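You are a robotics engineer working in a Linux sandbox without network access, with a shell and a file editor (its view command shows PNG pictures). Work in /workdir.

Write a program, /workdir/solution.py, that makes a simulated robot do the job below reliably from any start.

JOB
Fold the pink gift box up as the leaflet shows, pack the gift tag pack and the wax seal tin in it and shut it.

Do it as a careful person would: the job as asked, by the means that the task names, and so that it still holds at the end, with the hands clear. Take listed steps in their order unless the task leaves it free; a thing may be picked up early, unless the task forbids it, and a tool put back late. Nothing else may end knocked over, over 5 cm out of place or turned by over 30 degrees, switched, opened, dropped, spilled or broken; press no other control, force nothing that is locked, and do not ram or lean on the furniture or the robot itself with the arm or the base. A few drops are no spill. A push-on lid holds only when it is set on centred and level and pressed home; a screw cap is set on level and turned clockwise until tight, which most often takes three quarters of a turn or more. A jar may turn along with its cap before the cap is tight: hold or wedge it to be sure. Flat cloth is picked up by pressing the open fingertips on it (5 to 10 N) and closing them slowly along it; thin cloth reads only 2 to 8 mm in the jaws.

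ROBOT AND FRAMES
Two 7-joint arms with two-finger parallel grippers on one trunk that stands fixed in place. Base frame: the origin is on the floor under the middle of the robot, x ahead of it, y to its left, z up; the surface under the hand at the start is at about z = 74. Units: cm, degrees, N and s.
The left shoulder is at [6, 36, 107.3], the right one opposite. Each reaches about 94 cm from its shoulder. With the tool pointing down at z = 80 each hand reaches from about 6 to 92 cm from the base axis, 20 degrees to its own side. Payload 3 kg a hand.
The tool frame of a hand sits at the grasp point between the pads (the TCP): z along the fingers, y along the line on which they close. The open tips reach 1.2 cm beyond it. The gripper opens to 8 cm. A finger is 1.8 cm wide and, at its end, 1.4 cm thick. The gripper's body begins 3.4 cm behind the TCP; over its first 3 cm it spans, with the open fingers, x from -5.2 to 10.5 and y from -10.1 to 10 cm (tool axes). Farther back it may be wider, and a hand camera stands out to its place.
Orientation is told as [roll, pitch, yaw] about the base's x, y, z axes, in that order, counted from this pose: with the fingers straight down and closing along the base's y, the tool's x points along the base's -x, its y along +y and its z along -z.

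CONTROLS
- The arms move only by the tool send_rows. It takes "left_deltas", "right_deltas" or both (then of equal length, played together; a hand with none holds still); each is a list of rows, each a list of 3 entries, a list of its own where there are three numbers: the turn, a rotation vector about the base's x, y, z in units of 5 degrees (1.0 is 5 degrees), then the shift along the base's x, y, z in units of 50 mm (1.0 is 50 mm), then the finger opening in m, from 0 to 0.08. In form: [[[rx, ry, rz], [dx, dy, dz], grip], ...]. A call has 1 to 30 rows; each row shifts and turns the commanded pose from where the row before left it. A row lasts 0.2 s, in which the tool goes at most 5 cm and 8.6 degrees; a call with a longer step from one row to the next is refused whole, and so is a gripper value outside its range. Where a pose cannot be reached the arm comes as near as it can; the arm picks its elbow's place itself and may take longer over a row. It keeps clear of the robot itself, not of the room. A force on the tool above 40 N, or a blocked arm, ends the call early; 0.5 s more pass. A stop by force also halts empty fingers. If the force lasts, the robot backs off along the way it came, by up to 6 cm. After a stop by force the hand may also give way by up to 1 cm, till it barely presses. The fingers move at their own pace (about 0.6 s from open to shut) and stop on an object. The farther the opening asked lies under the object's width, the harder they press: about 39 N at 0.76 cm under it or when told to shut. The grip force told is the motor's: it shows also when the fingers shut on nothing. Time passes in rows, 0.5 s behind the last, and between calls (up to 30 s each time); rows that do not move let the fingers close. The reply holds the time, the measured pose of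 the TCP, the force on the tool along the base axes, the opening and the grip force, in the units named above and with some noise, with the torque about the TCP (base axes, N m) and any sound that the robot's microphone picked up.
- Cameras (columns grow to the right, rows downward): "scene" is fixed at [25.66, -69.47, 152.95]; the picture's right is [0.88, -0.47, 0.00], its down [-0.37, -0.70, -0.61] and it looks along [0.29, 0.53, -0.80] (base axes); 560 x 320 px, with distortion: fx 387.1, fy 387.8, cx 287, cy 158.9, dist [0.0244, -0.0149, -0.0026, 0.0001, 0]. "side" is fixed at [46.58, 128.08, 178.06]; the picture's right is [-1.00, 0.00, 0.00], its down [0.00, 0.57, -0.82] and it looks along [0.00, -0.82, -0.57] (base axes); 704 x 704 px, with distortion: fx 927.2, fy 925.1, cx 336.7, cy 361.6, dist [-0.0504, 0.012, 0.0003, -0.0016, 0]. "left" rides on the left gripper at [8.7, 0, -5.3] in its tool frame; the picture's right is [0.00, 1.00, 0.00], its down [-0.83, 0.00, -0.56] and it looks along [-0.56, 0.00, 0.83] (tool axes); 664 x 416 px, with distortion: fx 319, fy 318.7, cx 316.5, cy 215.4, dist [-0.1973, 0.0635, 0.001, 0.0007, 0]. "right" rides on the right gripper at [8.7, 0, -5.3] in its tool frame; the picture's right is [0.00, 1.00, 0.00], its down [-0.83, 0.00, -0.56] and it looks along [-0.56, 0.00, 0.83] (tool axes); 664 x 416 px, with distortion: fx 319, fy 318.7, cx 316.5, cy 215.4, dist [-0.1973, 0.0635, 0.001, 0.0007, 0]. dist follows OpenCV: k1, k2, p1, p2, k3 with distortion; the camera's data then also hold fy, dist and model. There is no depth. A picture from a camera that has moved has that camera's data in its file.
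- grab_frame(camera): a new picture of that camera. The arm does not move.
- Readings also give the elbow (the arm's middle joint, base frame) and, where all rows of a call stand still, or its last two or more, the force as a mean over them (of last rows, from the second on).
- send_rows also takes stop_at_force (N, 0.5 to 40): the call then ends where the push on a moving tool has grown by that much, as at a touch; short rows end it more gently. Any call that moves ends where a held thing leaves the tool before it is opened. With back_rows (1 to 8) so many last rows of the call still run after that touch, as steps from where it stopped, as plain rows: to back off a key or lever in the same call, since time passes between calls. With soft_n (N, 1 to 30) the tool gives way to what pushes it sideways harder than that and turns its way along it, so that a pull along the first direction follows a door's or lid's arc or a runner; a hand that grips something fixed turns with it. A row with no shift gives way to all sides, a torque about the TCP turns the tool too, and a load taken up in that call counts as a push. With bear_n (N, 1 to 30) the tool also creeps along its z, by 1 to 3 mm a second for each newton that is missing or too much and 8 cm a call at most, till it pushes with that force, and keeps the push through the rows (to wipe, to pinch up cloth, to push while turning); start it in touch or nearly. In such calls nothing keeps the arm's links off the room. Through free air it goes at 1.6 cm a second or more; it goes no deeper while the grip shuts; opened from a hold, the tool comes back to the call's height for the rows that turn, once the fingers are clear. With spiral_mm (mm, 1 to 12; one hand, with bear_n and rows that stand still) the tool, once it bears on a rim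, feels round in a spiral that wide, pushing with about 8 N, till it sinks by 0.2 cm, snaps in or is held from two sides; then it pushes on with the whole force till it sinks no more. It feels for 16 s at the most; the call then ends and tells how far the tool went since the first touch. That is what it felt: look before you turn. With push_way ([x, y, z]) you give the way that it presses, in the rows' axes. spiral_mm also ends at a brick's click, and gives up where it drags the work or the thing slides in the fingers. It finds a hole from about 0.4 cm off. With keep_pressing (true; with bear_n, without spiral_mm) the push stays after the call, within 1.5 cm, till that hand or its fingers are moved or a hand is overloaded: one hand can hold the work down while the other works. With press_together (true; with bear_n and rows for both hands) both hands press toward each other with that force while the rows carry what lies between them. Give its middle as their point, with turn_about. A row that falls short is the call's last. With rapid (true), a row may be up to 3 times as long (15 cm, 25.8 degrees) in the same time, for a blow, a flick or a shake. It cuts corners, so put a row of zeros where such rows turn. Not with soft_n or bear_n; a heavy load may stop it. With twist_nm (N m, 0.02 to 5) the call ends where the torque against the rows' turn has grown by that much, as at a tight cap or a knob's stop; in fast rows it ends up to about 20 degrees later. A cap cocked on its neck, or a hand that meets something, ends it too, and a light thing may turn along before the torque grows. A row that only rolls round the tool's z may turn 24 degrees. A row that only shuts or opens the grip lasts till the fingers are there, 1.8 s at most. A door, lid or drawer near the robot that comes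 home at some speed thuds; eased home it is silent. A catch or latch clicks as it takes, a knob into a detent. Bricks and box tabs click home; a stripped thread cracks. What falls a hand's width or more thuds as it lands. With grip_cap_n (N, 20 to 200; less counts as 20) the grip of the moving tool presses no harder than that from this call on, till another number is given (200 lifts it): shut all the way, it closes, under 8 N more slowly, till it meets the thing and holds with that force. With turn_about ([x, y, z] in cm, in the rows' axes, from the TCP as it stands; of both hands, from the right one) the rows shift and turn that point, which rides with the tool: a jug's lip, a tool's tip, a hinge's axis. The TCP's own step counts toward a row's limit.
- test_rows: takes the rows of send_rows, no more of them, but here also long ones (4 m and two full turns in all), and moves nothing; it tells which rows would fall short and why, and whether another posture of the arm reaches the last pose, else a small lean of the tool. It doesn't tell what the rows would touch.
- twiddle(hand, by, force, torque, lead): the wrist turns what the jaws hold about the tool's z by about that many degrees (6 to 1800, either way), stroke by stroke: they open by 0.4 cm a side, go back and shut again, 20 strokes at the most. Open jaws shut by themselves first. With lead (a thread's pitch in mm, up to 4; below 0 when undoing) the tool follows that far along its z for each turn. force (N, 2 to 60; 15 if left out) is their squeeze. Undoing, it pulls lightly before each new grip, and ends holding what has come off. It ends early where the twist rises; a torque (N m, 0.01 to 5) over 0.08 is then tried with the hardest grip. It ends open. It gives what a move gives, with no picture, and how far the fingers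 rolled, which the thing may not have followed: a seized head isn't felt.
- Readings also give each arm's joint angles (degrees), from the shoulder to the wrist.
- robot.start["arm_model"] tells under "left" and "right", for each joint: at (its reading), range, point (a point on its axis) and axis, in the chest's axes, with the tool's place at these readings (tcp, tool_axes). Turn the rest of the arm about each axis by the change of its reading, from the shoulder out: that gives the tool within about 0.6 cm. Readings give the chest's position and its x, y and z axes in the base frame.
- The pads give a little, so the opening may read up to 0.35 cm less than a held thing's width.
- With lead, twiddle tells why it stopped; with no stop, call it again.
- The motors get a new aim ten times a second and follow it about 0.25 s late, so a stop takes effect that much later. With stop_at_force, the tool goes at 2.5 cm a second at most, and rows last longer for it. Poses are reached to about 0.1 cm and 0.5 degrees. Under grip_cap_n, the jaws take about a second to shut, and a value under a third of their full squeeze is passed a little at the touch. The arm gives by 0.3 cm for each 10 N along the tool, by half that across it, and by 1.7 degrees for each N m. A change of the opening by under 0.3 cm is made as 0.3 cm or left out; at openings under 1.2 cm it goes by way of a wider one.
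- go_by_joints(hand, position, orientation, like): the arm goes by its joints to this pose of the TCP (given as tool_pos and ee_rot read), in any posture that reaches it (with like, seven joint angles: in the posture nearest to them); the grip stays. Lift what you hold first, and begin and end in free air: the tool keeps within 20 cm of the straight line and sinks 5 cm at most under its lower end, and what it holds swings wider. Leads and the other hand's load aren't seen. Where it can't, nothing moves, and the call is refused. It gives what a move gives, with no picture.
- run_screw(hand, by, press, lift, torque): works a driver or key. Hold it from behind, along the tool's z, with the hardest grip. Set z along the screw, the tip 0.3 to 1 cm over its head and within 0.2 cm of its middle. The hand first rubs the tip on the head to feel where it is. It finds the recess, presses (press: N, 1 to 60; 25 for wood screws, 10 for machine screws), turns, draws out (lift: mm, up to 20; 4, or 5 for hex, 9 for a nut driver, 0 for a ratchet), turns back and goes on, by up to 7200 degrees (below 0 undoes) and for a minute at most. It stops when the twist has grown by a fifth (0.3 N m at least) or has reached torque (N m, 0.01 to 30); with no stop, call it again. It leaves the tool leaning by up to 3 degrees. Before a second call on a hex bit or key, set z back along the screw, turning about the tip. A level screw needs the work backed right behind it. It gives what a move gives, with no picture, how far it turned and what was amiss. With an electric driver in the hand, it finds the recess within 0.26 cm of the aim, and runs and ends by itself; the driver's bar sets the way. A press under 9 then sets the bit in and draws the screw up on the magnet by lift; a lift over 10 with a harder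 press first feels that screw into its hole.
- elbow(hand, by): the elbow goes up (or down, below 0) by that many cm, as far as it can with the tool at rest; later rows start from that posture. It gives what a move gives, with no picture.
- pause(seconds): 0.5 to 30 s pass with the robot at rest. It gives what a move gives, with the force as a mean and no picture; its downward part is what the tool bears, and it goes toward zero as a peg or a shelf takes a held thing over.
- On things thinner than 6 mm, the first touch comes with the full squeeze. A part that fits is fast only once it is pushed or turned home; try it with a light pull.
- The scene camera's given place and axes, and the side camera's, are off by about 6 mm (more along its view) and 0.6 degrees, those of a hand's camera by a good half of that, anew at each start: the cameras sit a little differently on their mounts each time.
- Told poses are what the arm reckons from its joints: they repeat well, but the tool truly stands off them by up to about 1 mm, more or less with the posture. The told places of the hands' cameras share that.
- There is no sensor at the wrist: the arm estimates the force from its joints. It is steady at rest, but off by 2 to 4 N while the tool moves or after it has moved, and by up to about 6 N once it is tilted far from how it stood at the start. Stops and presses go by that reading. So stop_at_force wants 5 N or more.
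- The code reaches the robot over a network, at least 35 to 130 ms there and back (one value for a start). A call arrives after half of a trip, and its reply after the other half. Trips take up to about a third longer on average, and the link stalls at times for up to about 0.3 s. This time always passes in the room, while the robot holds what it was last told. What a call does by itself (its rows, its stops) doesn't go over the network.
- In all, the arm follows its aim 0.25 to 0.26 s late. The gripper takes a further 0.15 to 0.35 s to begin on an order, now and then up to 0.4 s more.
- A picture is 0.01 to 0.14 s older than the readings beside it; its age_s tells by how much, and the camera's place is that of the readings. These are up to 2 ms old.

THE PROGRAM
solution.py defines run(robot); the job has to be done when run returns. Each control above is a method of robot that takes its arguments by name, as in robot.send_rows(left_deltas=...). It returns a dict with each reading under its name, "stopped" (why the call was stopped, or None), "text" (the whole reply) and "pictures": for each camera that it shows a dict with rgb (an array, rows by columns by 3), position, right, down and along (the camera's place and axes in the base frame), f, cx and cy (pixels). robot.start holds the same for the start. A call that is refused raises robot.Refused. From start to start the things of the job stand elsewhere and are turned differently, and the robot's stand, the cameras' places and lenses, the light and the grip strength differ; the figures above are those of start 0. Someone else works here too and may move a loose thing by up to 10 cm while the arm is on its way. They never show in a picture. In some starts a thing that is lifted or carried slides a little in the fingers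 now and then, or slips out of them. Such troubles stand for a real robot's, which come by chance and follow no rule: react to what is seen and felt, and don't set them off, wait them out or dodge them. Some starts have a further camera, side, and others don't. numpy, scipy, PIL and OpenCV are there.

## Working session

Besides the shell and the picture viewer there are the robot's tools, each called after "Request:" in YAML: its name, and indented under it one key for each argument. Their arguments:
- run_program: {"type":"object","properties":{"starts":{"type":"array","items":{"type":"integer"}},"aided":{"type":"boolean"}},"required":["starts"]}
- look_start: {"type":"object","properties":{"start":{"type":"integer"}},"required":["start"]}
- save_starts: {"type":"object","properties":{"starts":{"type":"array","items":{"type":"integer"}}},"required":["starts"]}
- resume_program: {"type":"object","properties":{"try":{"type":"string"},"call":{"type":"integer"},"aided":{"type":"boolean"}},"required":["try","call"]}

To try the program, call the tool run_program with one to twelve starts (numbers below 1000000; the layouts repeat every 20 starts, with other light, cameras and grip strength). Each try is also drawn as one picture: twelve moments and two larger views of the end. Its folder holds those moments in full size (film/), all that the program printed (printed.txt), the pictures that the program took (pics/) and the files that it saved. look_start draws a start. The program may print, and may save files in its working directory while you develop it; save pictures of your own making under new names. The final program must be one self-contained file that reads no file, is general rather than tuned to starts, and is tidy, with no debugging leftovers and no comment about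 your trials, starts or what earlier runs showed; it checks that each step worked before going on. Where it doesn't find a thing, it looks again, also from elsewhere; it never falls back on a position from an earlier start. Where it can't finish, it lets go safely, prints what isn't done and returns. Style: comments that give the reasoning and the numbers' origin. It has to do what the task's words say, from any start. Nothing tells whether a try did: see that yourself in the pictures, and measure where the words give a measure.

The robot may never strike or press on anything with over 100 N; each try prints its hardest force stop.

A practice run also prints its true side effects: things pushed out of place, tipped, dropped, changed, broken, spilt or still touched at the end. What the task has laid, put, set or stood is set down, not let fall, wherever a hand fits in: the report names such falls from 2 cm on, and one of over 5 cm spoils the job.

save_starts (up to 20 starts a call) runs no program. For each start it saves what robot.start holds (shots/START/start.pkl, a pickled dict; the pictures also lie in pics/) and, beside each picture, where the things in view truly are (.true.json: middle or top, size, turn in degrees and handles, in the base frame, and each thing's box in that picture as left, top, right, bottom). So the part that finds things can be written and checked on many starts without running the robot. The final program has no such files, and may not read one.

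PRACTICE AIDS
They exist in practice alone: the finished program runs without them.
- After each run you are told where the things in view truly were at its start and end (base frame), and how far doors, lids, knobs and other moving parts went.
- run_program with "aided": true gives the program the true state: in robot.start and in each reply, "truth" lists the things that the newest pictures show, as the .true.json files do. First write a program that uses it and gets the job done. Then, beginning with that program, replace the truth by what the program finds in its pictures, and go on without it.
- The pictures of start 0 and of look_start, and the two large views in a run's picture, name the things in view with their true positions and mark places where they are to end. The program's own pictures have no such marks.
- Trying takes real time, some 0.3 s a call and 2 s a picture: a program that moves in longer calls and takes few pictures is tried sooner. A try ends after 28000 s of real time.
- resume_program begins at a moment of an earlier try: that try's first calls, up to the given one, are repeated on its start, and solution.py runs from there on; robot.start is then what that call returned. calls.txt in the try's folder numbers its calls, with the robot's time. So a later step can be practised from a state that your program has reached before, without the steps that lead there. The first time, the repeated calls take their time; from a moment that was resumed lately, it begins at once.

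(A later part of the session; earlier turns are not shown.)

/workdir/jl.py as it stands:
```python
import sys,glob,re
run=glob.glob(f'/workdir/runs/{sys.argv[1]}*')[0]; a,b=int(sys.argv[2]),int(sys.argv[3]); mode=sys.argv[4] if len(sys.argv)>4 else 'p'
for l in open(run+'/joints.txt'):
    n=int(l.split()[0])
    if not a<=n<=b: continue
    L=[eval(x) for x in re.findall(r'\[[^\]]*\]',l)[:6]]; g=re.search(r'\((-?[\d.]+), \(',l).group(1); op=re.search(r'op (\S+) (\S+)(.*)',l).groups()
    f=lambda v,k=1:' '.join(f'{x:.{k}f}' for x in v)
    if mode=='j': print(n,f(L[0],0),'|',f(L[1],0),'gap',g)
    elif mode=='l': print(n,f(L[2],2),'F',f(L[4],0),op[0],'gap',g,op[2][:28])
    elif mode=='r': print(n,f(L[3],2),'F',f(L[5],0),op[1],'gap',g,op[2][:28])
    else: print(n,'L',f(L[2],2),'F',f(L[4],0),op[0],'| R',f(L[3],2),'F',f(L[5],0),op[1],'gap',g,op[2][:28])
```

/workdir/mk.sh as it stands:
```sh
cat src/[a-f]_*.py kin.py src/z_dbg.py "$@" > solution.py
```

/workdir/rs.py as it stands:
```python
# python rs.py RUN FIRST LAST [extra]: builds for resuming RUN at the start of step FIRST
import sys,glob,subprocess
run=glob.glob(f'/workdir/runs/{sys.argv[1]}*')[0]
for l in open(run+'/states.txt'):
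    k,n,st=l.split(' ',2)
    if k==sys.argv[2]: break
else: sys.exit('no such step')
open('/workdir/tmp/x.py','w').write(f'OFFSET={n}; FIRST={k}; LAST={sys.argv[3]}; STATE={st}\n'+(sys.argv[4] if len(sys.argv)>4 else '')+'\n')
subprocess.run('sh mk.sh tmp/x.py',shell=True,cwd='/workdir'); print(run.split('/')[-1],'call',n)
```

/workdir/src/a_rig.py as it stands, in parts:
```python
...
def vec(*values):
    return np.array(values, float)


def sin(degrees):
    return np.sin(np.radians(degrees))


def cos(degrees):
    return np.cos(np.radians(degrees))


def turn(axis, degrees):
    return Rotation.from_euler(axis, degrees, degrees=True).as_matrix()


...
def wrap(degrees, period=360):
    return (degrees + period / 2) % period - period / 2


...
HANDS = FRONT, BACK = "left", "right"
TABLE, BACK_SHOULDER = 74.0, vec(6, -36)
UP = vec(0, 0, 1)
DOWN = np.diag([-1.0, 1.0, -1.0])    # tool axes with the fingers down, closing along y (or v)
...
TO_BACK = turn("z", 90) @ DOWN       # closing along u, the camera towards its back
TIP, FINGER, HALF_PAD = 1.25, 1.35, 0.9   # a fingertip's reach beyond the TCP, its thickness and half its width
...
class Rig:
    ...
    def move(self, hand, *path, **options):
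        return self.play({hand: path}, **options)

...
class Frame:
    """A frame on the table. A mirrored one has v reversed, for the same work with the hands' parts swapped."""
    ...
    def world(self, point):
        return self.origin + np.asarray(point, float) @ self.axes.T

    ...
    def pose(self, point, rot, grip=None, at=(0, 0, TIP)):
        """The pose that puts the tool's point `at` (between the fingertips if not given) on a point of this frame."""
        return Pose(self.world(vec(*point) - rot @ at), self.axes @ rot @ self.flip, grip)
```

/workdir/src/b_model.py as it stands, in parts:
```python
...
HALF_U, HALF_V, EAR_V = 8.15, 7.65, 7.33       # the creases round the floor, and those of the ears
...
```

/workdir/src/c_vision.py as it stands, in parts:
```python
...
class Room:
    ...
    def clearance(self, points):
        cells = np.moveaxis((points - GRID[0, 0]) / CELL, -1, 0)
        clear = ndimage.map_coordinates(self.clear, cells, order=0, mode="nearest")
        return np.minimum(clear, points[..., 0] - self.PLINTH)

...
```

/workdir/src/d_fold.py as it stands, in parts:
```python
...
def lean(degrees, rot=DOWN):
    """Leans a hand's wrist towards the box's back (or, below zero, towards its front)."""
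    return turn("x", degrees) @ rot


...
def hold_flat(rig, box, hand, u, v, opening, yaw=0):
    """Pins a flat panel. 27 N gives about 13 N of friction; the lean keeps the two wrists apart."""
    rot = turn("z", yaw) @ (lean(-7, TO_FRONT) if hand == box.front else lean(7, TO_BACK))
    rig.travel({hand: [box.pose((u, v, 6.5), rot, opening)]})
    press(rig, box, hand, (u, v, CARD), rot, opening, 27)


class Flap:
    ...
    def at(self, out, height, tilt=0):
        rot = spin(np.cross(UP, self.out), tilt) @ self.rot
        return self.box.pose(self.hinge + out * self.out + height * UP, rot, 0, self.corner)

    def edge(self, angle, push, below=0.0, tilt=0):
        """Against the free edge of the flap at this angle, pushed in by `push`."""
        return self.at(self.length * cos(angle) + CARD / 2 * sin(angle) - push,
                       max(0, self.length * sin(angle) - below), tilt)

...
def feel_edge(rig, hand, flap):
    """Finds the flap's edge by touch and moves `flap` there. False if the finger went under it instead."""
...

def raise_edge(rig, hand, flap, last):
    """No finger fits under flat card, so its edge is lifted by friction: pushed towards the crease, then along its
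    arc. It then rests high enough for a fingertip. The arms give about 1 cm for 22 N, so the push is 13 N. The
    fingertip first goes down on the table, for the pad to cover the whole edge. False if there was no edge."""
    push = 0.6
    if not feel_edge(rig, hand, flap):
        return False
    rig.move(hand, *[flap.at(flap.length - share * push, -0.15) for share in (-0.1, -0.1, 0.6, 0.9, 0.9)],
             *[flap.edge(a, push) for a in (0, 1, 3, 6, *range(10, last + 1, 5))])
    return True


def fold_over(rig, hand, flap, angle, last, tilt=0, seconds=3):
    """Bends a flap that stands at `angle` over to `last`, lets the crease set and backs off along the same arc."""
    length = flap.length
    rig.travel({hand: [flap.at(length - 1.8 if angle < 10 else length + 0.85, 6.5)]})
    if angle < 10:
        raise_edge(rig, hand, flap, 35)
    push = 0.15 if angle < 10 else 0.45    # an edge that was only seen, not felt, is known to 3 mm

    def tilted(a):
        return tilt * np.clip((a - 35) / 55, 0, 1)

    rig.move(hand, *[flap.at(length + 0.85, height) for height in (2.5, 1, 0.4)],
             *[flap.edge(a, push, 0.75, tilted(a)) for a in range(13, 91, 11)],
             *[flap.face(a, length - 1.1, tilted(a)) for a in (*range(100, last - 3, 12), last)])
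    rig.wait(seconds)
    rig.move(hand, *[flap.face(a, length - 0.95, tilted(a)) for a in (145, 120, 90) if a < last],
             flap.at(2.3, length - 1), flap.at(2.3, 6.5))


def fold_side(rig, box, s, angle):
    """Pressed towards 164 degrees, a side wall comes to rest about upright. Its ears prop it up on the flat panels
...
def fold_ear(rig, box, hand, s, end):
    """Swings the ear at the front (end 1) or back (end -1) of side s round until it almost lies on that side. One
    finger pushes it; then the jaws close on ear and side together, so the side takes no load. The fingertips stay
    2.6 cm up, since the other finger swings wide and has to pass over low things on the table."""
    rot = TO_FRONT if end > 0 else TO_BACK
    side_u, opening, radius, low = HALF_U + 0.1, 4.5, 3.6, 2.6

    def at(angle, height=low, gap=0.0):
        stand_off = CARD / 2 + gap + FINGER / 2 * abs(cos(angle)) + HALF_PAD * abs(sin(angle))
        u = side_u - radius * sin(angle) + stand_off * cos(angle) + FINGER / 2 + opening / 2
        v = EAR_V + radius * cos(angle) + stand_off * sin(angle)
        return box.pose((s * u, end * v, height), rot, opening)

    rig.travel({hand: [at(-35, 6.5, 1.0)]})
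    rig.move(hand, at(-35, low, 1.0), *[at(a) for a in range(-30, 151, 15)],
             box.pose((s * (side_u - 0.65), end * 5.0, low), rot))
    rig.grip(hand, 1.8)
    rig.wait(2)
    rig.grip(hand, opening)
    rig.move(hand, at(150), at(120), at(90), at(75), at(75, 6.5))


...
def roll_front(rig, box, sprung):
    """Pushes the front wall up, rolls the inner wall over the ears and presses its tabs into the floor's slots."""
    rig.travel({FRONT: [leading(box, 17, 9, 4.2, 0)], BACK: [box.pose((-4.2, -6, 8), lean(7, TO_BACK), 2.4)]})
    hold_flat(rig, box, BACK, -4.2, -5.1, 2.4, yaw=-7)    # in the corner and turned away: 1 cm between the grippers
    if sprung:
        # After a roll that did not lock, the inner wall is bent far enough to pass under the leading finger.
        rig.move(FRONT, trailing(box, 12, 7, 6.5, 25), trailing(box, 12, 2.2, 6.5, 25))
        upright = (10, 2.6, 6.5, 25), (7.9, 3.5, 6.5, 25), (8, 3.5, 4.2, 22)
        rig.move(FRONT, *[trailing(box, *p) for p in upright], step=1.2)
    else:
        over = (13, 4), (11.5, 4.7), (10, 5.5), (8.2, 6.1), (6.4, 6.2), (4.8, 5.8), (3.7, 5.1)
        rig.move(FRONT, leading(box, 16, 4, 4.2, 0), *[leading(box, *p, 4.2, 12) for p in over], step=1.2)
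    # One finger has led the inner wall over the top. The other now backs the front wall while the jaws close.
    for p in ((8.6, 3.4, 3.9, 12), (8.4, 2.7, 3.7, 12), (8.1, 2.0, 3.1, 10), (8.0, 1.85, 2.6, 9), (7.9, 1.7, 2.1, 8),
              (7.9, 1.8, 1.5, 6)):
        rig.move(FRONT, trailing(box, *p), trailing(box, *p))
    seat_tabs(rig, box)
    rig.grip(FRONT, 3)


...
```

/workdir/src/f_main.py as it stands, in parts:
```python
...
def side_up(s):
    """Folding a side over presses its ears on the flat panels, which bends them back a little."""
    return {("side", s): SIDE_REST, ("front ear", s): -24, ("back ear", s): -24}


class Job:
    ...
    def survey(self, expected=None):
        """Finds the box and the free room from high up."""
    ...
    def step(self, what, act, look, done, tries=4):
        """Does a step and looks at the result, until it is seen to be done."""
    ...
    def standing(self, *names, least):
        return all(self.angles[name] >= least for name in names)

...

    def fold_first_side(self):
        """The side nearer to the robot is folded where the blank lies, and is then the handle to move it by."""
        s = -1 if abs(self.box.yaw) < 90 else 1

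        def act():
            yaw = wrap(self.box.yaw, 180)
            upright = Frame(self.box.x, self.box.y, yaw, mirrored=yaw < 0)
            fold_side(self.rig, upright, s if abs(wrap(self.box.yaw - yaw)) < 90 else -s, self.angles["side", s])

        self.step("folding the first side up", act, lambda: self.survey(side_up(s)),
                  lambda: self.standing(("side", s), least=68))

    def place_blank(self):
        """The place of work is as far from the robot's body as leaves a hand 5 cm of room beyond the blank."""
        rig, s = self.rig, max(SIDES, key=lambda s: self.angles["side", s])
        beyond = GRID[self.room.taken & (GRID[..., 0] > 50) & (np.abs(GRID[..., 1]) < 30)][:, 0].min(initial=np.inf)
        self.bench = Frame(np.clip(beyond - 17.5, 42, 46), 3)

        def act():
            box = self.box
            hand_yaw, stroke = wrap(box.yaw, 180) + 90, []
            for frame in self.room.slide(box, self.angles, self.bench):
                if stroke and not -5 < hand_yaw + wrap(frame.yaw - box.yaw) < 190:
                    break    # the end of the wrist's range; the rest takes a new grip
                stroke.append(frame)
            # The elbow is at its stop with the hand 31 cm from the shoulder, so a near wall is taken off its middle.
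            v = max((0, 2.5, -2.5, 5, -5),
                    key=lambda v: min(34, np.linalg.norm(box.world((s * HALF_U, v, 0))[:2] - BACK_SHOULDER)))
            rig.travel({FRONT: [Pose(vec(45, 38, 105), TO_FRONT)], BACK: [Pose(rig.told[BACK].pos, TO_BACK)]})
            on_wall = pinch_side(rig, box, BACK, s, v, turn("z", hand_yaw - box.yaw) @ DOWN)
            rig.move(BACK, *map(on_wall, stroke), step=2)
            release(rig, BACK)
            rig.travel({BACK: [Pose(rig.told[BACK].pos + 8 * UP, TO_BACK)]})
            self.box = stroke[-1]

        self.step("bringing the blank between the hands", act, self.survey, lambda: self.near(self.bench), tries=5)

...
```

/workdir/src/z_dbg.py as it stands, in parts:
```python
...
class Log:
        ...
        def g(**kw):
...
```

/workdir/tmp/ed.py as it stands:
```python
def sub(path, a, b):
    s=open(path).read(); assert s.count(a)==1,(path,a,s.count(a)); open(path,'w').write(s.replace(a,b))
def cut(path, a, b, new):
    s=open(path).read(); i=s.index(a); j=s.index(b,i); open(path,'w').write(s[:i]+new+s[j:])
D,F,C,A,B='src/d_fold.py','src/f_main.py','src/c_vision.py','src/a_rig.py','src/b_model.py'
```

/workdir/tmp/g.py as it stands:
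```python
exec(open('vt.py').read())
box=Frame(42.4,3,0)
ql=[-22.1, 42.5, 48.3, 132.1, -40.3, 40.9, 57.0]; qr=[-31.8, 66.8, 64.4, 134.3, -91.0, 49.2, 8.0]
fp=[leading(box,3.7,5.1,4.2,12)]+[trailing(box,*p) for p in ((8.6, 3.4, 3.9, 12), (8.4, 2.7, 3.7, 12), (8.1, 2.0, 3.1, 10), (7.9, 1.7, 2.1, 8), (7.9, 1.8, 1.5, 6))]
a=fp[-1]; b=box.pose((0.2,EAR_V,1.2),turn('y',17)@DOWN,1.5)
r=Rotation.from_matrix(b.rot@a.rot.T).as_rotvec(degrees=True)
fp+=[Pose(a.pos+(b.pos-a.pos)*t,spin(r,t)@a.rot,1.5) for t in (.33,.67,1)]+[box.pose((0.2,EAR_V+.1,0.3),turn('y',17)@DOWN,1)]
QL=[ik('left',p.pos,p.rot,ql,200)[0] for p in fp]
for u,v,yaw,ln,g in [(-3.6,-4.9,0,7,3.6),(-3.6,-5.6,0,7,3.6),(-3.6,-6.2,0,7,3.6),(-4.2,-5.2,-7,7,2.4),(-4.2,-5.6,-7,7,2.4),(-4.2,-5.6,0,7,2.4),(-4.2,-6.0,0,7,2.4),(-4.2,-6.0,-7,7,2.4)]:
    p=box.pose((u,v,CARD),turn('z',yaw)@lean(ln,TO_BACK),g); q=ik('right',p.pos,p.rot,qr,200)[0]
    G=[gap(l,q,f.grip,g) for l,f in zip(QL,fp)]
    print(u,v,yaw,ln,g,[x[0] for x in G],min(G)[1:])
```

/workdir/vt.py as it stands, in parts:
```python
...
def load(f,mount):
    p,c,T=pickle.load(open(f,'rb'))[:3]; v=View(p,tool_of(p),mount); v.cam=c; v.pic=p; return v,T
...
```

Request:
resume_program:
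  try: "109_start236"
  call: 56
  aided: true

```text
start 236: the program ran to its end; ended at 344 s after 258 calls; force stops 0; side effects: none; picture: runs/112_start236/film.png
truly, at the start (base frame, cm): pink gift box middle [48.4, -22.3, 74.1], turned -178.0 degrees; gift tag pack middle [39.9, 14.1, 74.8], turned 163.0 degrees; pink gift box inside top [48.4, -22.5, 74.3], turned -178.0 degrees; wax seal tin middle [51.6, 13.7, 74.8], turned -76.0 degrees; pink gift box back wall middle [48.7, -32.1, 74.1], turned to -0.0 degrees (shut 90.0, open 0.0); pink gift box right back ear middle [38.4, -32.3, 74.1], turned to 0.0 degrees (shut 90.0, open 0.0); pink gift box right side middle [38.1, -22.6, 74.1], turned to 0.0 degrees (shut 90.0, open 0.0); pink gift box lid middle [48.9, -41.4, 74.1], turned to 0.0 degrees (shut 90.0, open 0.0); pink gift box right lid wing middle [39.6, -42.0, 74.1], turned to 0.0 degrees (shut 90.0, open 0.0); pink gift box left back ear middle [58.9, -31.8, 74.1], turned to 0.0 degrees (shut 90.0, open 0.0); pink gift box left side middle [58.7, -22.0, 74.1], turned to 0.0 degrees (shut 90.0, open 0.0); pink gift box front wall middle [48.1, -12.5, 74.1], turned to -0.0 degrees (shut 90.0, open 0.0); iron type holder middle [64.0, 4.0, 75.0], turned -90.0 degrees; pink gift box right front ear middle [37.8, -12.5, 74.1], turned to -0.0 degrees (shut 90.0, open 0.0); pink gift box wall top middle [48.1, -10.0, 74.1], turned to -0.0 degrees (shut 90.0, open 0.0); pink gift box left lid wing middle [58.2, -41.5, 74.1], turned to 0.0 degrees (shut 90.0, open 0.0)
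truly, at the end (base frame, cm): pink gift box middle [50.0, -22.2, 74.1], turned 177.0 degrees; gift tag pack middle [42.1, 41.1, 74.8], turned -90.0 degrees; pink gift box inside top [50.0, -22.4, 74.3], turned 177.0 degrees; wax seal tin middle [54.2, 38.9, 74.8], turned -75.0 degrees; pink gift box right front ear middle [40.1, -11.7, 74.2], turned to 0.0 degrees (shut 90.0, open 0.0); pink gift box back wall middle [49.5, -32.0, 74.2], turned to 0.0 degrees (shut 90.0, open 0.0); pink gift box right side middle [39.7, -21.8, 74.2], turned to 0.1 degrees (shut 90.0, open 0.0); pink gift box left side middle [60.3, -22.7, 74.2], turned to 0.2 degrees (shut 90.0, open 0.0); pink gift box left back ear middle [59.8, -32.4, 74.2], turned to 0.3 degrees (shut 90.0, open 0.0); pink gift box right back ear middle [39.2, -31.5, 74.2], turned to 0.3 degrees (shut 90.0, open 0.0); pink gift box front wall middle [50.4, -12.4, 74.2], turned to 0.0 degrees (shut 90.0, open 0.0); pink gift box lid middle [49.1, -41.3, 74.2], turned to -0.0 degrees (shut 90.0, open 0.0); pink gift box wall top middle [50.5, -9.9, 74.2], turned to -0.0 degrees (shut 90.0, open 0.0); pink gift box left front ear middle [60.7, -12.7, 74.2], turned to 0.0 degrees (shut 90.0, open 0.0); pink gift box left lid wing middle [58.4, -42.0, 74.2], turned to -0.0 degrees (shut 90.0, open 0.0); pink gift box inner wall middle [50.6, -7.5, 74.2], turned to -0.0 degrees (shut 90.0, open 0.0)
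truly, parts that move: pink gift box back wall turns from 90 (shut) to 0 (open) degrees: -0 at the start, -0 to 0.2 on the way, 0 at the end; pink gift box right back ear turns from 90 (shut) to 0 (open) degrees: 0 at the start, 0 to 0.3 on the way, 0.3 at the end; pink gift box right side turns from 90 (shut) to 0 (open) degrees: 0 at the start, 0 to 12 on the way, 0.1 at the end; pink gift box lid turns from 90 (shut) to 0 (open) degrees: 0 at the start, -0.1 to 0 on the way, -0 at the end; pink gift box right lid wing turns from 90 (shut) to 0 (open) degrees: 0 at the start, 0 to 0 on the way, -0 at the end; pink gift box left back ear turns from 90 (shut) to 0 (open) degrees: 0 at the start, 0 to 0.3 on the way, 0.3 at the end; pink gift box left side turns from 90 (shut) to 0 (open) degrees: 0 at the start, 0 to 0.2 on the way, 0.2 at the end; pink gift box front wall turns from 90 (shut) to 0 (open) degrees: -0 at the start, -0 to 0.1 on the way, 0 at the end
old M  z0.17 low0.11 ang 10 F-8 slid 0.2 -0.6 rest 0.1
soft M  z0.13 low0.10 ang 11 F-6 slid 0.0 0.0 rest 0.1
dip M  z0.08 low0.09 ang 12 F-6 slid 0.2 -0.6 rest 0.1
old M  z0.10 low0.09 ang 11 F-10 slid 0.2 -0.6 rest 0.1
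soft M  z0.14 low0.08 ang 11 F-7 slid 0.1 0.0 rest 0.1
dip M  z0.19 low0.12 ang 12 F-8 slid 0.1 -0.6 rest 0.1
old M  z0.09 low0.07 ang 10 F-10 slid 0.1 0.0 rest 0.1
soft M  z0.10 low0.08 ang 11 F-8 slid 0.2 -0.6 rest 0.1
dip M  z0.08 low0.07 ang 12 F-10 slid 0.1 -0.6 rest 0.1
old M  z0.10 low0.07 ang 10 F-9 slid 0.1 0.0 rest 0.1
soft M  z0.10 low0.10 ang 12 F-9 slid 0.2 -0.6 rest 0.1
dip M  z0.10 low0.09 ang 12 F-6 slid 0.1 -0.6 rest 0.1
```

```bash
cd /workdir && python - <<'E'
exec(open('tmp/ed.py').read())
cut(D,'def raise_edge','def fold_over','''def raise_edge(rig, hand, flap, last):
    """No finger fits under flat card, so its edge is lifted by friction: pushed towards the crease, then along its
    arc. It then rests high enough for a fingertip. The arms give about 1 cm for 22 N, so the push is 13 N. First the
    finger draws back and settles, since feeling may leave it a millimetre high. False if it felt no edge."""
    push = 0.6
    if not feel_edge(rig, hand, flap):
        return False
    rig.move(hand, *[flap.at(flap.length - share * push, -0.03) for share in (*[-0.1] * 3, 0.2, 0.45, 0.7, 0.9, 0.9)],
             *[flap.edge(a, push) for a in (1, 3, 6, *range(10, last + 1, 5))])
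    return True


''')
sub(A,'TABLE, BACK_SHOULDER = 74.0, vec(6, -36)\n','SHOULDERS = {FRONT: vec(6, 36), BACK: vec(6, -36)}\nTABLE = 74.0\n')
sub(F,'BACK_SHOULDER','SHOULDERS[BACK]')
cut(F,'    def fold_first_side','    def place_blank','''    def fold_first_side(self):
        """One side is folded where the blank lies, and is then the handle to move it by. Side and hand are the first
        for which the finger has room: from other things, from the robot's body, and from both ends of its reach.
        Within 36 cm of its shoulder the wrist is almost straight, and the arm follows small moves badly."""
        s = near = -1 if abs(self.box.yaw) < 90 else 1

        def as_worked(side, hand):
            yaw = wrap(self.box.yaw, 180)
            upright = Frame(self.box.x, self.box.y, yaw, mirrored=hand == FRONT)
            return upright, side if abs(wrap(self.box.yaw - yaw)) < 90 else -side

        def room(choice):
            upright, side = as_worked(*choice)
            finger = upright.world([(14.5 * side, -6.2, 0)])[:, :2]
            reach = np.linalg.norm(finger - SHOULDERS[upright.back])
            return min(0, self.room.clearance(finger)[0] - 2, finger[0, 0] - 29, reach - 36, 72 - reach)

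        def act():
            nonlocal s
            s, hand = max(((near, FRONT), (near, BACK), (-near, BACK), (-near, FRONT)), key=room)
            fold_side(self.rig, *as_worked(s, hand), self.angles["side", s])

        self.step("folding the first side up", act, lambda: self.survey(side_up(s)),
                  lambda: self.standing(("side", s), least=68))

''')
E
grep -n "near the robot" -B3 -A3 runs/097_start229/printed.txt | cut -c1-160; grep -n "blocked" runs/097_start229/joints.txt | cut -c1-30
```

```text
18-== 3 fold_second_side
19-[105|191] 41.8 2.9 -0.7 q0.89 err -0.14 0.32 0.4 s+=86/87 s-=84/85 fe+=-18/-18 be+=-14/0
20-== 4 fold_front_ears
21:folding the front ears in: stopped in row 1 (left hand): the arm was blocked (arm near the robot's body)
22-[129|228] 41.7 2.9 -0.5 q0.94 err -0.14 0.25 0.1 fe+=101/88 fe-=-25/-25
23-[144|256] 41.5 2.9 -0.4 q0.93 err -0.19 0.30 0.2 fe+=90/88 fe-=91/89
24-== 5 fold_front_wall
104:123 220.2 [-42.8, 8.6, 80.
```

```bash
cd /workdir && python jl.py 097_start229 106 143 p | cut -c1-130; python jl.py 097_start229 117 141 j
```

```text
106 L 49.84 14.76 83.23 F -1 1 -0 4.49 | R 41.93 -32.09 91.24 F -2 2 -1 0.0 gap 36.1  
107 L 49.87 14.77 83.25 F -0 1 -0 4.49 | R 50.40 -3.64 81.73 F -1 1 1 3.5 gap 6.5  
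108 L 49.87 14.88 83.24 F -0 0 -0 4.49 | R 50.10 -3.63 77.43 F -1 -0 2 3.5 gap 7.2  
109 L 49.87 14.87 83.24 F -0 0 -0 4.49 | R 50.09 -3.62 77.44 F -1 -0 2 0.27 gap 7.3  
110 L 56.90 11.79 81.75 F -0 1 0 4.49 | R 50.10 -3.62 77.45 F -1 1 1 0.27 gap 5.8  
111 L 49.40 7.85 77.84 F 0 0 0 4.49 | R 50.12 -3.65 77.43 F -0 0 1 0.27 gap -0.3  
112 L 49.32 7.81 77.82 F 3 0 -0 1.85 | R 50.05 -3.62 77.43 F -3 0 1 0.27 gap -0.4  
113 L 49.32 7.80 77.82 F 3 1 -0 1.85 | R 50.07 -3.62 77.43 F -3 -0 1 0.27 gap -0.5  
114 L 49.30 7.80 77.81 F 1 1 -0 4.45 | R 50.13 -3.63 77.44 F -1 0 1 0.27 gap -0.4  
115 L 49.76 12.22 81.72 F 1 0 -1 4.45 | R 50.11 -3.63 77.43 F -1 0 2 0.27 gap 4.3  
116 L 49.75 12.19 81.72 F 1 0 -1 4.45 | R 50.12 -3.64 77.44 F -1 0 3 3.47 gap 4.3  
117 L 49.75 12.21 81.72 F 0 2 -0 4.45 | R 50.15 -3.64 81.76 F -1 2 1 3.47 gap 3.9  
118 L 33.82 15.06 83.22 F 2 1 -0 4.45 | R 50.12 -3.63 81.75 F -2 0 0 3.47 gap 12.5  
119 L 33.81 15.04 83.24 F -0 1 -0 4.45 | R 33.05 -3.51 81.78 F 1 1 1 3.47 gap 6.6  
120 L 33.79 15.07 83.24 F 0 1 -0 4.45 | R 33.31 -3.44 77.47 F -2 0 0 3.47 gap 7.2  
121 L 33.79 15.06 83.24 F 0 1 -0 4.45 | R 33.33 -3.45 77.47 F -1 0 0 0.27 gap 7.2  
122 L 26.72 12.14 81.76 F 1 1 1 4.45 | R 33.33 -3.42 77.48 F -0 0 1 0.27 gap 5.9  
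123 L 26.72 12.12 81.77 F -0 1 -1 4.45 | R 33.32 -3.44 77.48 F -0 -0 -0 0.27 gap 6.0  stopped in row 1 (left hand
124 L 26.73 12.12 87.24 F 0 1 0 4.45 | R 33.33 -3.43 77.48 F -0 1 -0 0.27 gap 6.2  
125 L 26.73 12.11 87.24 F 0 1 0 4.45 | R 33.32 -3.47 77.47 F -1 1 -1 2.77 gap 6.2  
126 L 26.74 12.11 87.24 F -1 1 -0 4.45 | R 33.36 -3.47 87.19 F -2 -1 -1 2.77 gap 5.6  
127 L 41.87 11.94 93.26 F -1 0 -0 7.96 | R 41.34 -32.06 91.16 F -2 0 -1 2.77 gap 32.0  
128 L 41.89 11.93 93.28 F -0 1 0 7.96 | R 41.32 -32.07 91.17 F -1 -1 -0 2.77 gap 32.0  
130 L 33.69 14.95 83.20 F 0 0 -1 4.45 | R 41.34 -32.08 91.16 F -1 -1 -0 2.77 gap 36.3  
131 L 33.69 14.95 83.23 F 0 1 0 4.45 | R 32.86 -3.59 81.65 F -0 0 1 3.47 gap 6.6  
132 L 33.69 14.94 83.23 F 0 -0 0 4.45 | R 33.23 -3.68 77.38 F -1 -1 0 3.47 gap 7.4  
133 L 33.69 14.93 83.23 F 0 -0 0 4.45 | R 33.23 -3.68 77.39 F -1 -1 0 0.27 gap 7.4  
134 L 26.68 12.04 81.72 F 2 1 -1 4.45 | R 33.25 -3.63 77.41 F -3 -0 1 0.27 gap 6.0  
135 L 34.08 7.86 77.84 F 1 0 1 4.45 | R 33.24 -3.65 77.40 F -3 0 1 0.27 gap -0.3  
136 L 34.10 7.90 77.84 F 0 1 0 1.79 | R 33.25 -3.65 77.40 F -2 -0 0 0.27 gap -0.3  
137 L 34.10 7.90 77.84 F -0 0 0 1.79 | R 33.26 -3.65 77.40 F -2 -0 0 0.27 gap -0.3  
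138 L 34.10 7.91 77.84 F 0 1 0 4.49 | R 33.25 -3.65 77.40 F -3 -0 0 0.27 gap -0.3  
139 L 33.77 12.33 81.68 F -1 2 -0 4.49 | R 33.28 -3.63 77.39 F -3 0 2 0.27 gap 4.4  
140 L 33.78 12.34 81.71 F 0 1 -1 4.49 | R 33.24 -3.63 77.39 F -3 -0 1 3.47 gap 4.4  
141 L 33.74 12.37 81.71 F 0 0 -1 4.49 | R 33.21 -3.61 81.68 F -1 2 2 3.47 gap 4.0  
142 L 41.69 11.88 93.22 F -0 1 0 7.97 | R 41.31 -32.07 91.19 F -1 0 -0 3.47 gap 31.9  
143 L 41.74 11.82 93.28 F 0 0 -0 7.97 | R 41.32 -32.06 91.19 F -0 -0 1 3.47 gap 31.9  
117 -38 44 62 132 -62 44 -20 | -31 62 70 120 -68 61 -13 gap 3.9
118 -60 29 82 160 -64 32 -9 | -31 62 70 120 -68 61 -13 gap 12.5
119 -60 29 82 160 -64 33 -9 | -34 53 75 146 -82 53 16 gap 6.6
120 -60 29 82 160 -64 33 -9 | -28 55 67 143 -88 51 19 gap 7.2
121 -60 29 82 160 -64 33 -9 | -28 55 67 143 -89 51 19 gap 7.2
122 -43 8 81 168 -40 14 -13 | -28 55 67 143 -88 51 19 gap 5.9
123 -43 9 81 168 -40 14 -14 | -28 55 67 143 -88 51 19 gap 6.0
124 -77 27 113 168 -49 34 -8 | -28 55 67 143 -89 51 19 gap 6.2
125 -77 27 113 168 -49 34 -8 | -28 55 67 143 -89 51 19 gap 6.2
126 -77 27 113 168 -49 34 -8 | -42 50 86 147 -73 56 10 gap 5.6
127 -70 28 101 147 -40 46 -28 | -102 62 100 157 -69 68 -35 gap 32.0
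128 -69 29 100 147 -41 47 -27 | -102 62 100 157 -69 68 -35 gap 32.0
130 -57 18 82 162 -51 24 -18 | -102 62 100 157 -69 68 -35 gap 36.3
131 -57 18 82 162 -51 24 -18 | -35 56 76 146 -84 56 16 gap 6.6
132 -57 18 82 162 -51 24 -18 | -31 59 68 143 -91 54 18 gap 7.4
133 -57 18 82 162 -51 24 -18 | -31 59 68 143 -91 54 18 gap 7.4
134 -41 9 79 168 -40 13 -14 | -31 59 68 143 -91 54 18 gap 6.0
135 -4 24 38 150 -54 18 -7 | -30 59 68 143 -91 54 18 gap -0.3
136 -4 24 38 150 -54 18 -7 | -30 59 68 143 -91 54 18 gap -0.3
137 -4 24 38 150 -54 18 -7 | -30 59 68 143 -91 54 18 gap -0.3
138 -4 24 38 150 -54 18 -7 | -30 59 68 143 -91 54 18 gap -0.3
139 -23 11 55 160 -35 16 -26 | -30 59 68 143 -91 54 18 gap 4.4
140 -23 11 55 160 -35 16 -26 | -30 59 68 143 -91 54 18 gap 4.4
141 -23 11 55 160 -35 16 -26 | -36 56 76 146 -84 56 15 gap 4.0
```

```bash
cd /workdir && python - <<'E'
exec(open('tmp/ed.py').read())
sub(D,'''    finger pushes it; then the jaws close on ear and side together, so the side takes no load. The fingertips stay
    2.6 cm up, since the other finger swings wide and has to pass over low things on the table."""''',
'''    finger pushes it; then the jaws close on ear and side together, so the side takes no load. The hand starts far
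    out, so it leans in: that keeps it from its own shoulder, and the other finger over low things on the table."""''')
sub(D,'''        u = side_u - radius * sin(angle) + stand_off * cos(angle) + FINGER / 2 + opening / 2
        v = EAR_V + radius * cos(angle) + stand_off * sin(angle)
        return box.pose((s * u, end * v, height), rot, opening)
''','''        u = side_u - radius * sin(angle) + stand_off * cos(angle)
        v = EAR_V + radius * cos(angle) + stand_off * sin(angle)
        leaning = turn("y", -s * np.clip((60 - angle) / 9, 0, 10)) @ rot
        return box.pose((s * u, end * v, height), leaning, opening, (0, -s * end * (opening + FINGER) / 2, TIP))
''')
E
python rs.py 097_start229 4 8
```

```text
097_start229 call 105
```

Request:
resume_program:
  try: "097_start229"
  call: 105
  aided: true

```text
start 229: the program ran to its end; ended at 371 s after 108 calls; force stops 0; side effects: none; picture: runs/113_start229/film.png
truly, at the start (base frame, cm): pink gift box middle [47.7, -13.7, 74.1], turned -176.0 degrees; gift tag pack middle [35.3, 15.5, 74.8], turned 158.0 degrees; pink gift box inside top [47.7, -13.9, 74.3], turned -176.0 degrees; wax seal tin middle [52.0, 14.3, 74.8], turned -109.0 degrees; pink gift box left lid wing middle [58.3, -32.4, 74.1], turned to 0.0 degrees (shut 90.0, open 0.0); pink gift box left back ear middle [58.6, -22.8, 74.1], turned to 0.0 degrees (shut 90.0, open 0.0); pink gift box lid middle [49.0, -32.8, 74.1], turned to 0.0 degrees (shut 90.0, open 0.0); pink gift box back wall middle [48.3, -23.5, 74.1], turned to -0.0 degrees (shut 90.0, open 0.0); gift box leaflet middle [81.7, -21.7, 87.3], turned -91.0 degrees; pink gift box lid flap middle [49.6, -41.6, 74.1], turned to 0.0 degrees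 (shut 90.0, open 0.0); pink gift box left side middle [58.0, -13.0, 74.1], turned to 0.0 degrees (shut 90.0, open 0.0); roller handle middle [64.0, -46.1, 76.5], turned -90.0 degrees; pink gift box right lid wing middle [39.7, -33.7, 74.1], turned to 0.0 degrees (shut 90.0, open 0.0); pink gift box right back ear middle [38.1, -24.2, 74.1], turned to 0.0 degrees (shut 90.0, open 0.0); iron type holder middle [64.0, 4.0, 75.0], turned -90.0 degrees; pink gift box right side middle [37.4, -14.4, 74.1], turned to 0.0 degrees (shut 90.0, open 0.0)
truly, at the end (base frame, cm): pink gift box middle [41.6, 2.8, 74.1], turned 180.0 degrees; pink gift box inside top [41.6, 2.6, 74.3], turned 180.0 degrees; wax seal tin middle [54.2, 38.7, 74.8], turned -109.0 degrees; pink gift box wall top middle [41.6, 10.1, 78.5], turned to 78.4 degrees (shut 90.0, open 0.0); pink gift box inner wall middle [41.6, 9.7, 76.5], turned to 100.5 degrees (shut 90.0, open 0.0); pink gift box front wall middle [41.6, 10.4, 76.3], turned to 89.4 degrees (shut 90.0, open 0.0); pink gift box right front ear middle [36.1, 10.1, 76.4], turned to 89.5 degrees (shut 90.0, open 0.0); pink gift box left front ear middle [47.1, 10.1, 76.4], turned to 89.5 degrees (shut 90.0, open 0.0); pink gift box lid flap middle [41.6, -25.2, 74.2], turned to 0.0 degrees (shut 90.0, open 0.0); pink gift box right side middle [33.4, 2.8, 76.3], turned to 88.6 degrees (shut 90.0, open 0.0); pink gift box left side middle [49.8, 2.8, 76.3], turned to 88.9 degrees (shut 90.0, open 0.0); pink gift box lid middle [41.6, -16.4, 74.2], turned to -0.1 degrees (shut 90.0, open 0.0); pink gift box right back ear middle [35.8, -4.5, 76.3], turned to 90.3 degrees (shut 90.0, open 0.0); pink gift box left back ear middle [47.4, -4.6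, 76.3], turned to 88.7 degrees (shut 90.0, open 0.0); pink gift box left lid wing middle [50.9, -16.7, 74.2], turned to 0.0 degrees (shut 90.0, open 0.0); pink gift box right lid wing middle [32.3, -16.6, 74.2], turned to 0.0 degrees (shut 90.0, open 0.0)
truly, parts that move: pink gift box left lid wing turns from 90 (shut) to 0 (open) degrees: 0 at the start, 0 to 0 on the way, 0 at the end; pink gift box left back ear turns from 90 (shut) to 0 (open) degrees: 0 at the start, -41 to 157.4 on the way, 88.7 at the end; pink gift box lid turns from 90 (shut) to 0 (open) degrees: 0 at the start, -0.3 to 0.1 on the way, -0.1 at the end; pink gift box back wall turns from 90 (shut) to 0 (open) degrees: -0 at the start, -0.7 to 0.4 on the way, 0.1 at the end; pink gift box lid flap turns from 90 (shut) to 0 (open) degrees: 0 at the start, 0 to 0 on the way, 0 at the end; pink gift box left side turns from 90 (shut) to 0 (open) degrees: 0 at the start, 0 to 149.8 on the way, 88.9 at the end; pink gift box right lid wing turns from 90 (shut) to 0 (open) degrees: 0 at the start, 0 to 0 on the way, 0 at the end; pink gift box right back ear turns from 90 (shut) to 0 (open) degrees: 0 at the start, -53 to 159.8 on the way, 90.3 at the end
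== 4 fold_front_ears
[131|233] 41.7 2.9 -0.6 q0.95 err -0.14 0.28 0.0 fe+=90/88 fe-=90/89
== 5 fold_front_wall
[149|267] 41.6 2.8 -0.7 q0.98 err -0.17 0.17 0.3 FW=46/47 WT=5/6 IW=4/1
== 6 fold_inner_wall
[159|288] 41.6 2.7 -0.5 q0.97 err -0.15 0.19 0.1 FW=16/18 WT=11/7 IW=55/56
== 7 lock_inner_wall
   191 heard: click, click
[195|337] 41.5 2.9 0.2 q0.99 err -0.14 0.14 0.3 FW=91/90 WT=79/78 IW=100/101
== 8 fold_back_ears
[213|371] 41.5 2.9 0.1 q0.99 err -0.13 0.11 0.3 be+=89/89 be-=80/90
DONE -0.12381036195234392 -0.08555388502905645
```

```bash
cd /workdir && python - <<'E'
import re
for l in open('runs/113_start229/joints.txt'):
    n=int(l.split()[0]); L=[eval(x) for x in re.findall(r'\[[^\]]*\]',l)[:6]]; g=re.search(r'\((-?[\d.]+), (\(.*?\)), (\(.*?\))',l).groups()
    if max(L[0][3],L[1][3])>158 or float(g[0])<0.8: print(n,[round(x) for x in L[0]],[round(x) for x in L[1]],g)
E
```

```text
111 [-27, 49, 56, 127, -67, 43, -14] [-28, 65, 65, 118, -72, 58, -11] ('-0.3', '(8, 14)', '(8, 14)')
112 [-27, 49, 56, 127, -67, 43, -14] [-28, 65, 65, 118, -73, 58, -11] ('-0.3', '(8, 14)', '(8, 14)')
113 [-27, 49, 56, 127, -67, 43, -14] [-28, 65, 65, 118, -72, 58, -11] ('-0.4', '(8, 14)', '(8, 14)')
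114 [-27, 49, 56, 127, -67, 43, -14] [-28, 65, 65, 118, -72, 58, -11] ('-0.4', '(8, 14)', '(8, 14)')
118 [-60, 29, 82, 160, -64, 33, -9] [-31, 62, 70, 120, -69, 62, -12] ('12.5', '(8, 14)', '(8, 6)')
119 [-60, 30, 82, 160, -64, 33, -10] [-34, 53, 75, 146, -82, 53, 16] ('6.6', '(8, 14)', '(8, 15)')
120 [-60, 30, 82, 160, -64, 33, -10] [-29, 55, 67, 143, -88, 51, 18] ('7.2', '(8, 14)', '(8, 15)')
121 [-60, 30, 82, 160, -64, 33, -10] [-29, 55, 67, 143, -88, 51, 18] ('7.2', '(8, 14)', '(8, 15)')
122 [-52, 34, 81, 162, -56, 36, -8] [-29, 55, 67, 143, -88, 51, 18] ('5.3', '(8, 14)', '(8, 15)')
123 [-26, 37, 58, 148, -73, 32, 5] [-29, 55, 67, 143, -88, 51, 18] ('-0.3', '(8, 14)', '(8, 14)')
124 [-26, 37, 58, 148, -73, 32, 5] [-29, 55, 67, 143, -88, 51, 18] ('-0.3', '(8, 14)', '(8, 14)')
125 [-26, 37, 58, 148, -73, 32, 5] [-29, 55, 67, 143, -88, 51, 18] ('-0.3', '(8, 14)', '(8, 14)')
126 [-26, 37, 58, 148, -73, 32, 5] [-29, 55, 67, 143, -88, 51, 18] ('-0.3', '(8, 14)', '(8, 14)')
169 [-20, 35, 42, 142, -59, 16, 73] [-31, 63, 63, 137, -92, 46, 18] ('0.7', '(8, 6)', '(8, 15)')
170 [-19, 34, 42, 142, -59, 17, 74] [-31, 63, 63, 137, -92, 46, 18] ('0.6', '(8, 6)', '(8, 15)')
171 [-19, 34, 42, 141, -58, 19, 74] [-31, 63, 63, 137, -92, 46, 18] ('0.4', '(8, 6)', '(8, 15)')
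```

```bash
cd /workdir && sed -i 's/^for u,v,yaw,ln,g in .*/for u,v,yaw,ln,g in [(-4.2,-5.1,-7,7,2.4),(-4.75,-5.1,-7,7,1.3),(-4.75,-5.1,-4,7,1.3),(-4.75,-5.3,-4,7,1.3),(-4.75,-5.1,0,7,1.3),(-4.75,-5.1,-10,7,1.3)]:/' tmp/g.py && python tmp/g.py
```

```text
-4.2 -5.1 -7 7 2.4 [2.2, 1.7, 1.4, 1.0, 0.8, 0.8, 1.1, 1.3, 1.1, 1.1] ((8, 6), (8, 15))
-4.75 -5.1 -7 7 1.3 [2.6, 2.2, 1.9, 1.4, 1.3, 1.3, 1.6, 1.4, 1.2, 1.3] ((8, 6), (8, 1))
-4.75 -5.1 -4 7 1.3 [2.7, 2.3, 2.0, 1.6, 1.5, 1.5, 1.4, 1.1, 0.9, 1.0] ((8, 6), (8, 1))
-4.75 -5.3 -4 7 1.3 [2.8, 2.4, 2.1, 1.6, 1.5, 1.5, 1.6, 1.3, 1.1, 1.2] ((8, 6), (8, 1))
-4.75 -5.1 0 7 1.3 [2.7, 2.1, 1.8, 1.3, 1.2, 1.2, 1.1, 0.8, 0.4, 0.5] ((8, 6), (8, 0))
-4.75 -5.1 -10 7 1.3 [2.5, 2.1, 1.8, 1.3, 1.2, 1.2, 1.5, 1.7, 1.5, 1.6] ((8, 6), (8, 15))
```

```bash
cd /workdir && python - <<'E'
exec(open('tmp/ed.py').read())
sub(D,'''BACK: [box.pose((-4.2, -6, 8), lean(7, TO_BACK), 2.4)]})
    hold_flat(rig, box, BACK, -4.2, -5.1, 2.4, yaw=-7)''','''BACK: [box.pose((-4.75, -6, 8), lean(7, TO_BACK), 1.3)]})
    hold_flat(rig, box, BACK, -4.75, -5.2, 1.3, yaw=-8)''')
E
cat > tight.py <<'E'
import sys,glob,re
for run in sorted(glob.glob(f'/workdir/runs/{sys.argv[1]}*')):
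    st=[(int(l.split()[1]),int(l.split()[0])) for l in open(run+'/states.txt')]
    G={};E={}
    for l in open(run+'/joints.txt'):
        n=int(l.split()[0]); L=[eval(x) for x in re.findall(r'\[[^\]]*\]',l)[:6]]; g=float(re.search(r'\((-?[\d.]+), \(',l).group(1))
        k=max([k for m,k in st if m<n],default=0)
        G[k]=min(G.get(k,(99,0)),(g,n)); E[k]=max(E.get(k,(0,)),(round(L[0][3]),'L',n),(round(L[1][3]),'R',n))
    print(run.split('/')[-1],'gap',{k:g for k,g in G.items() if g[0]<1.2},'elbow',{k:e for k,e in E.items() if e[0]>163})
E
sh mk.sh
```

```text
(no output)
```

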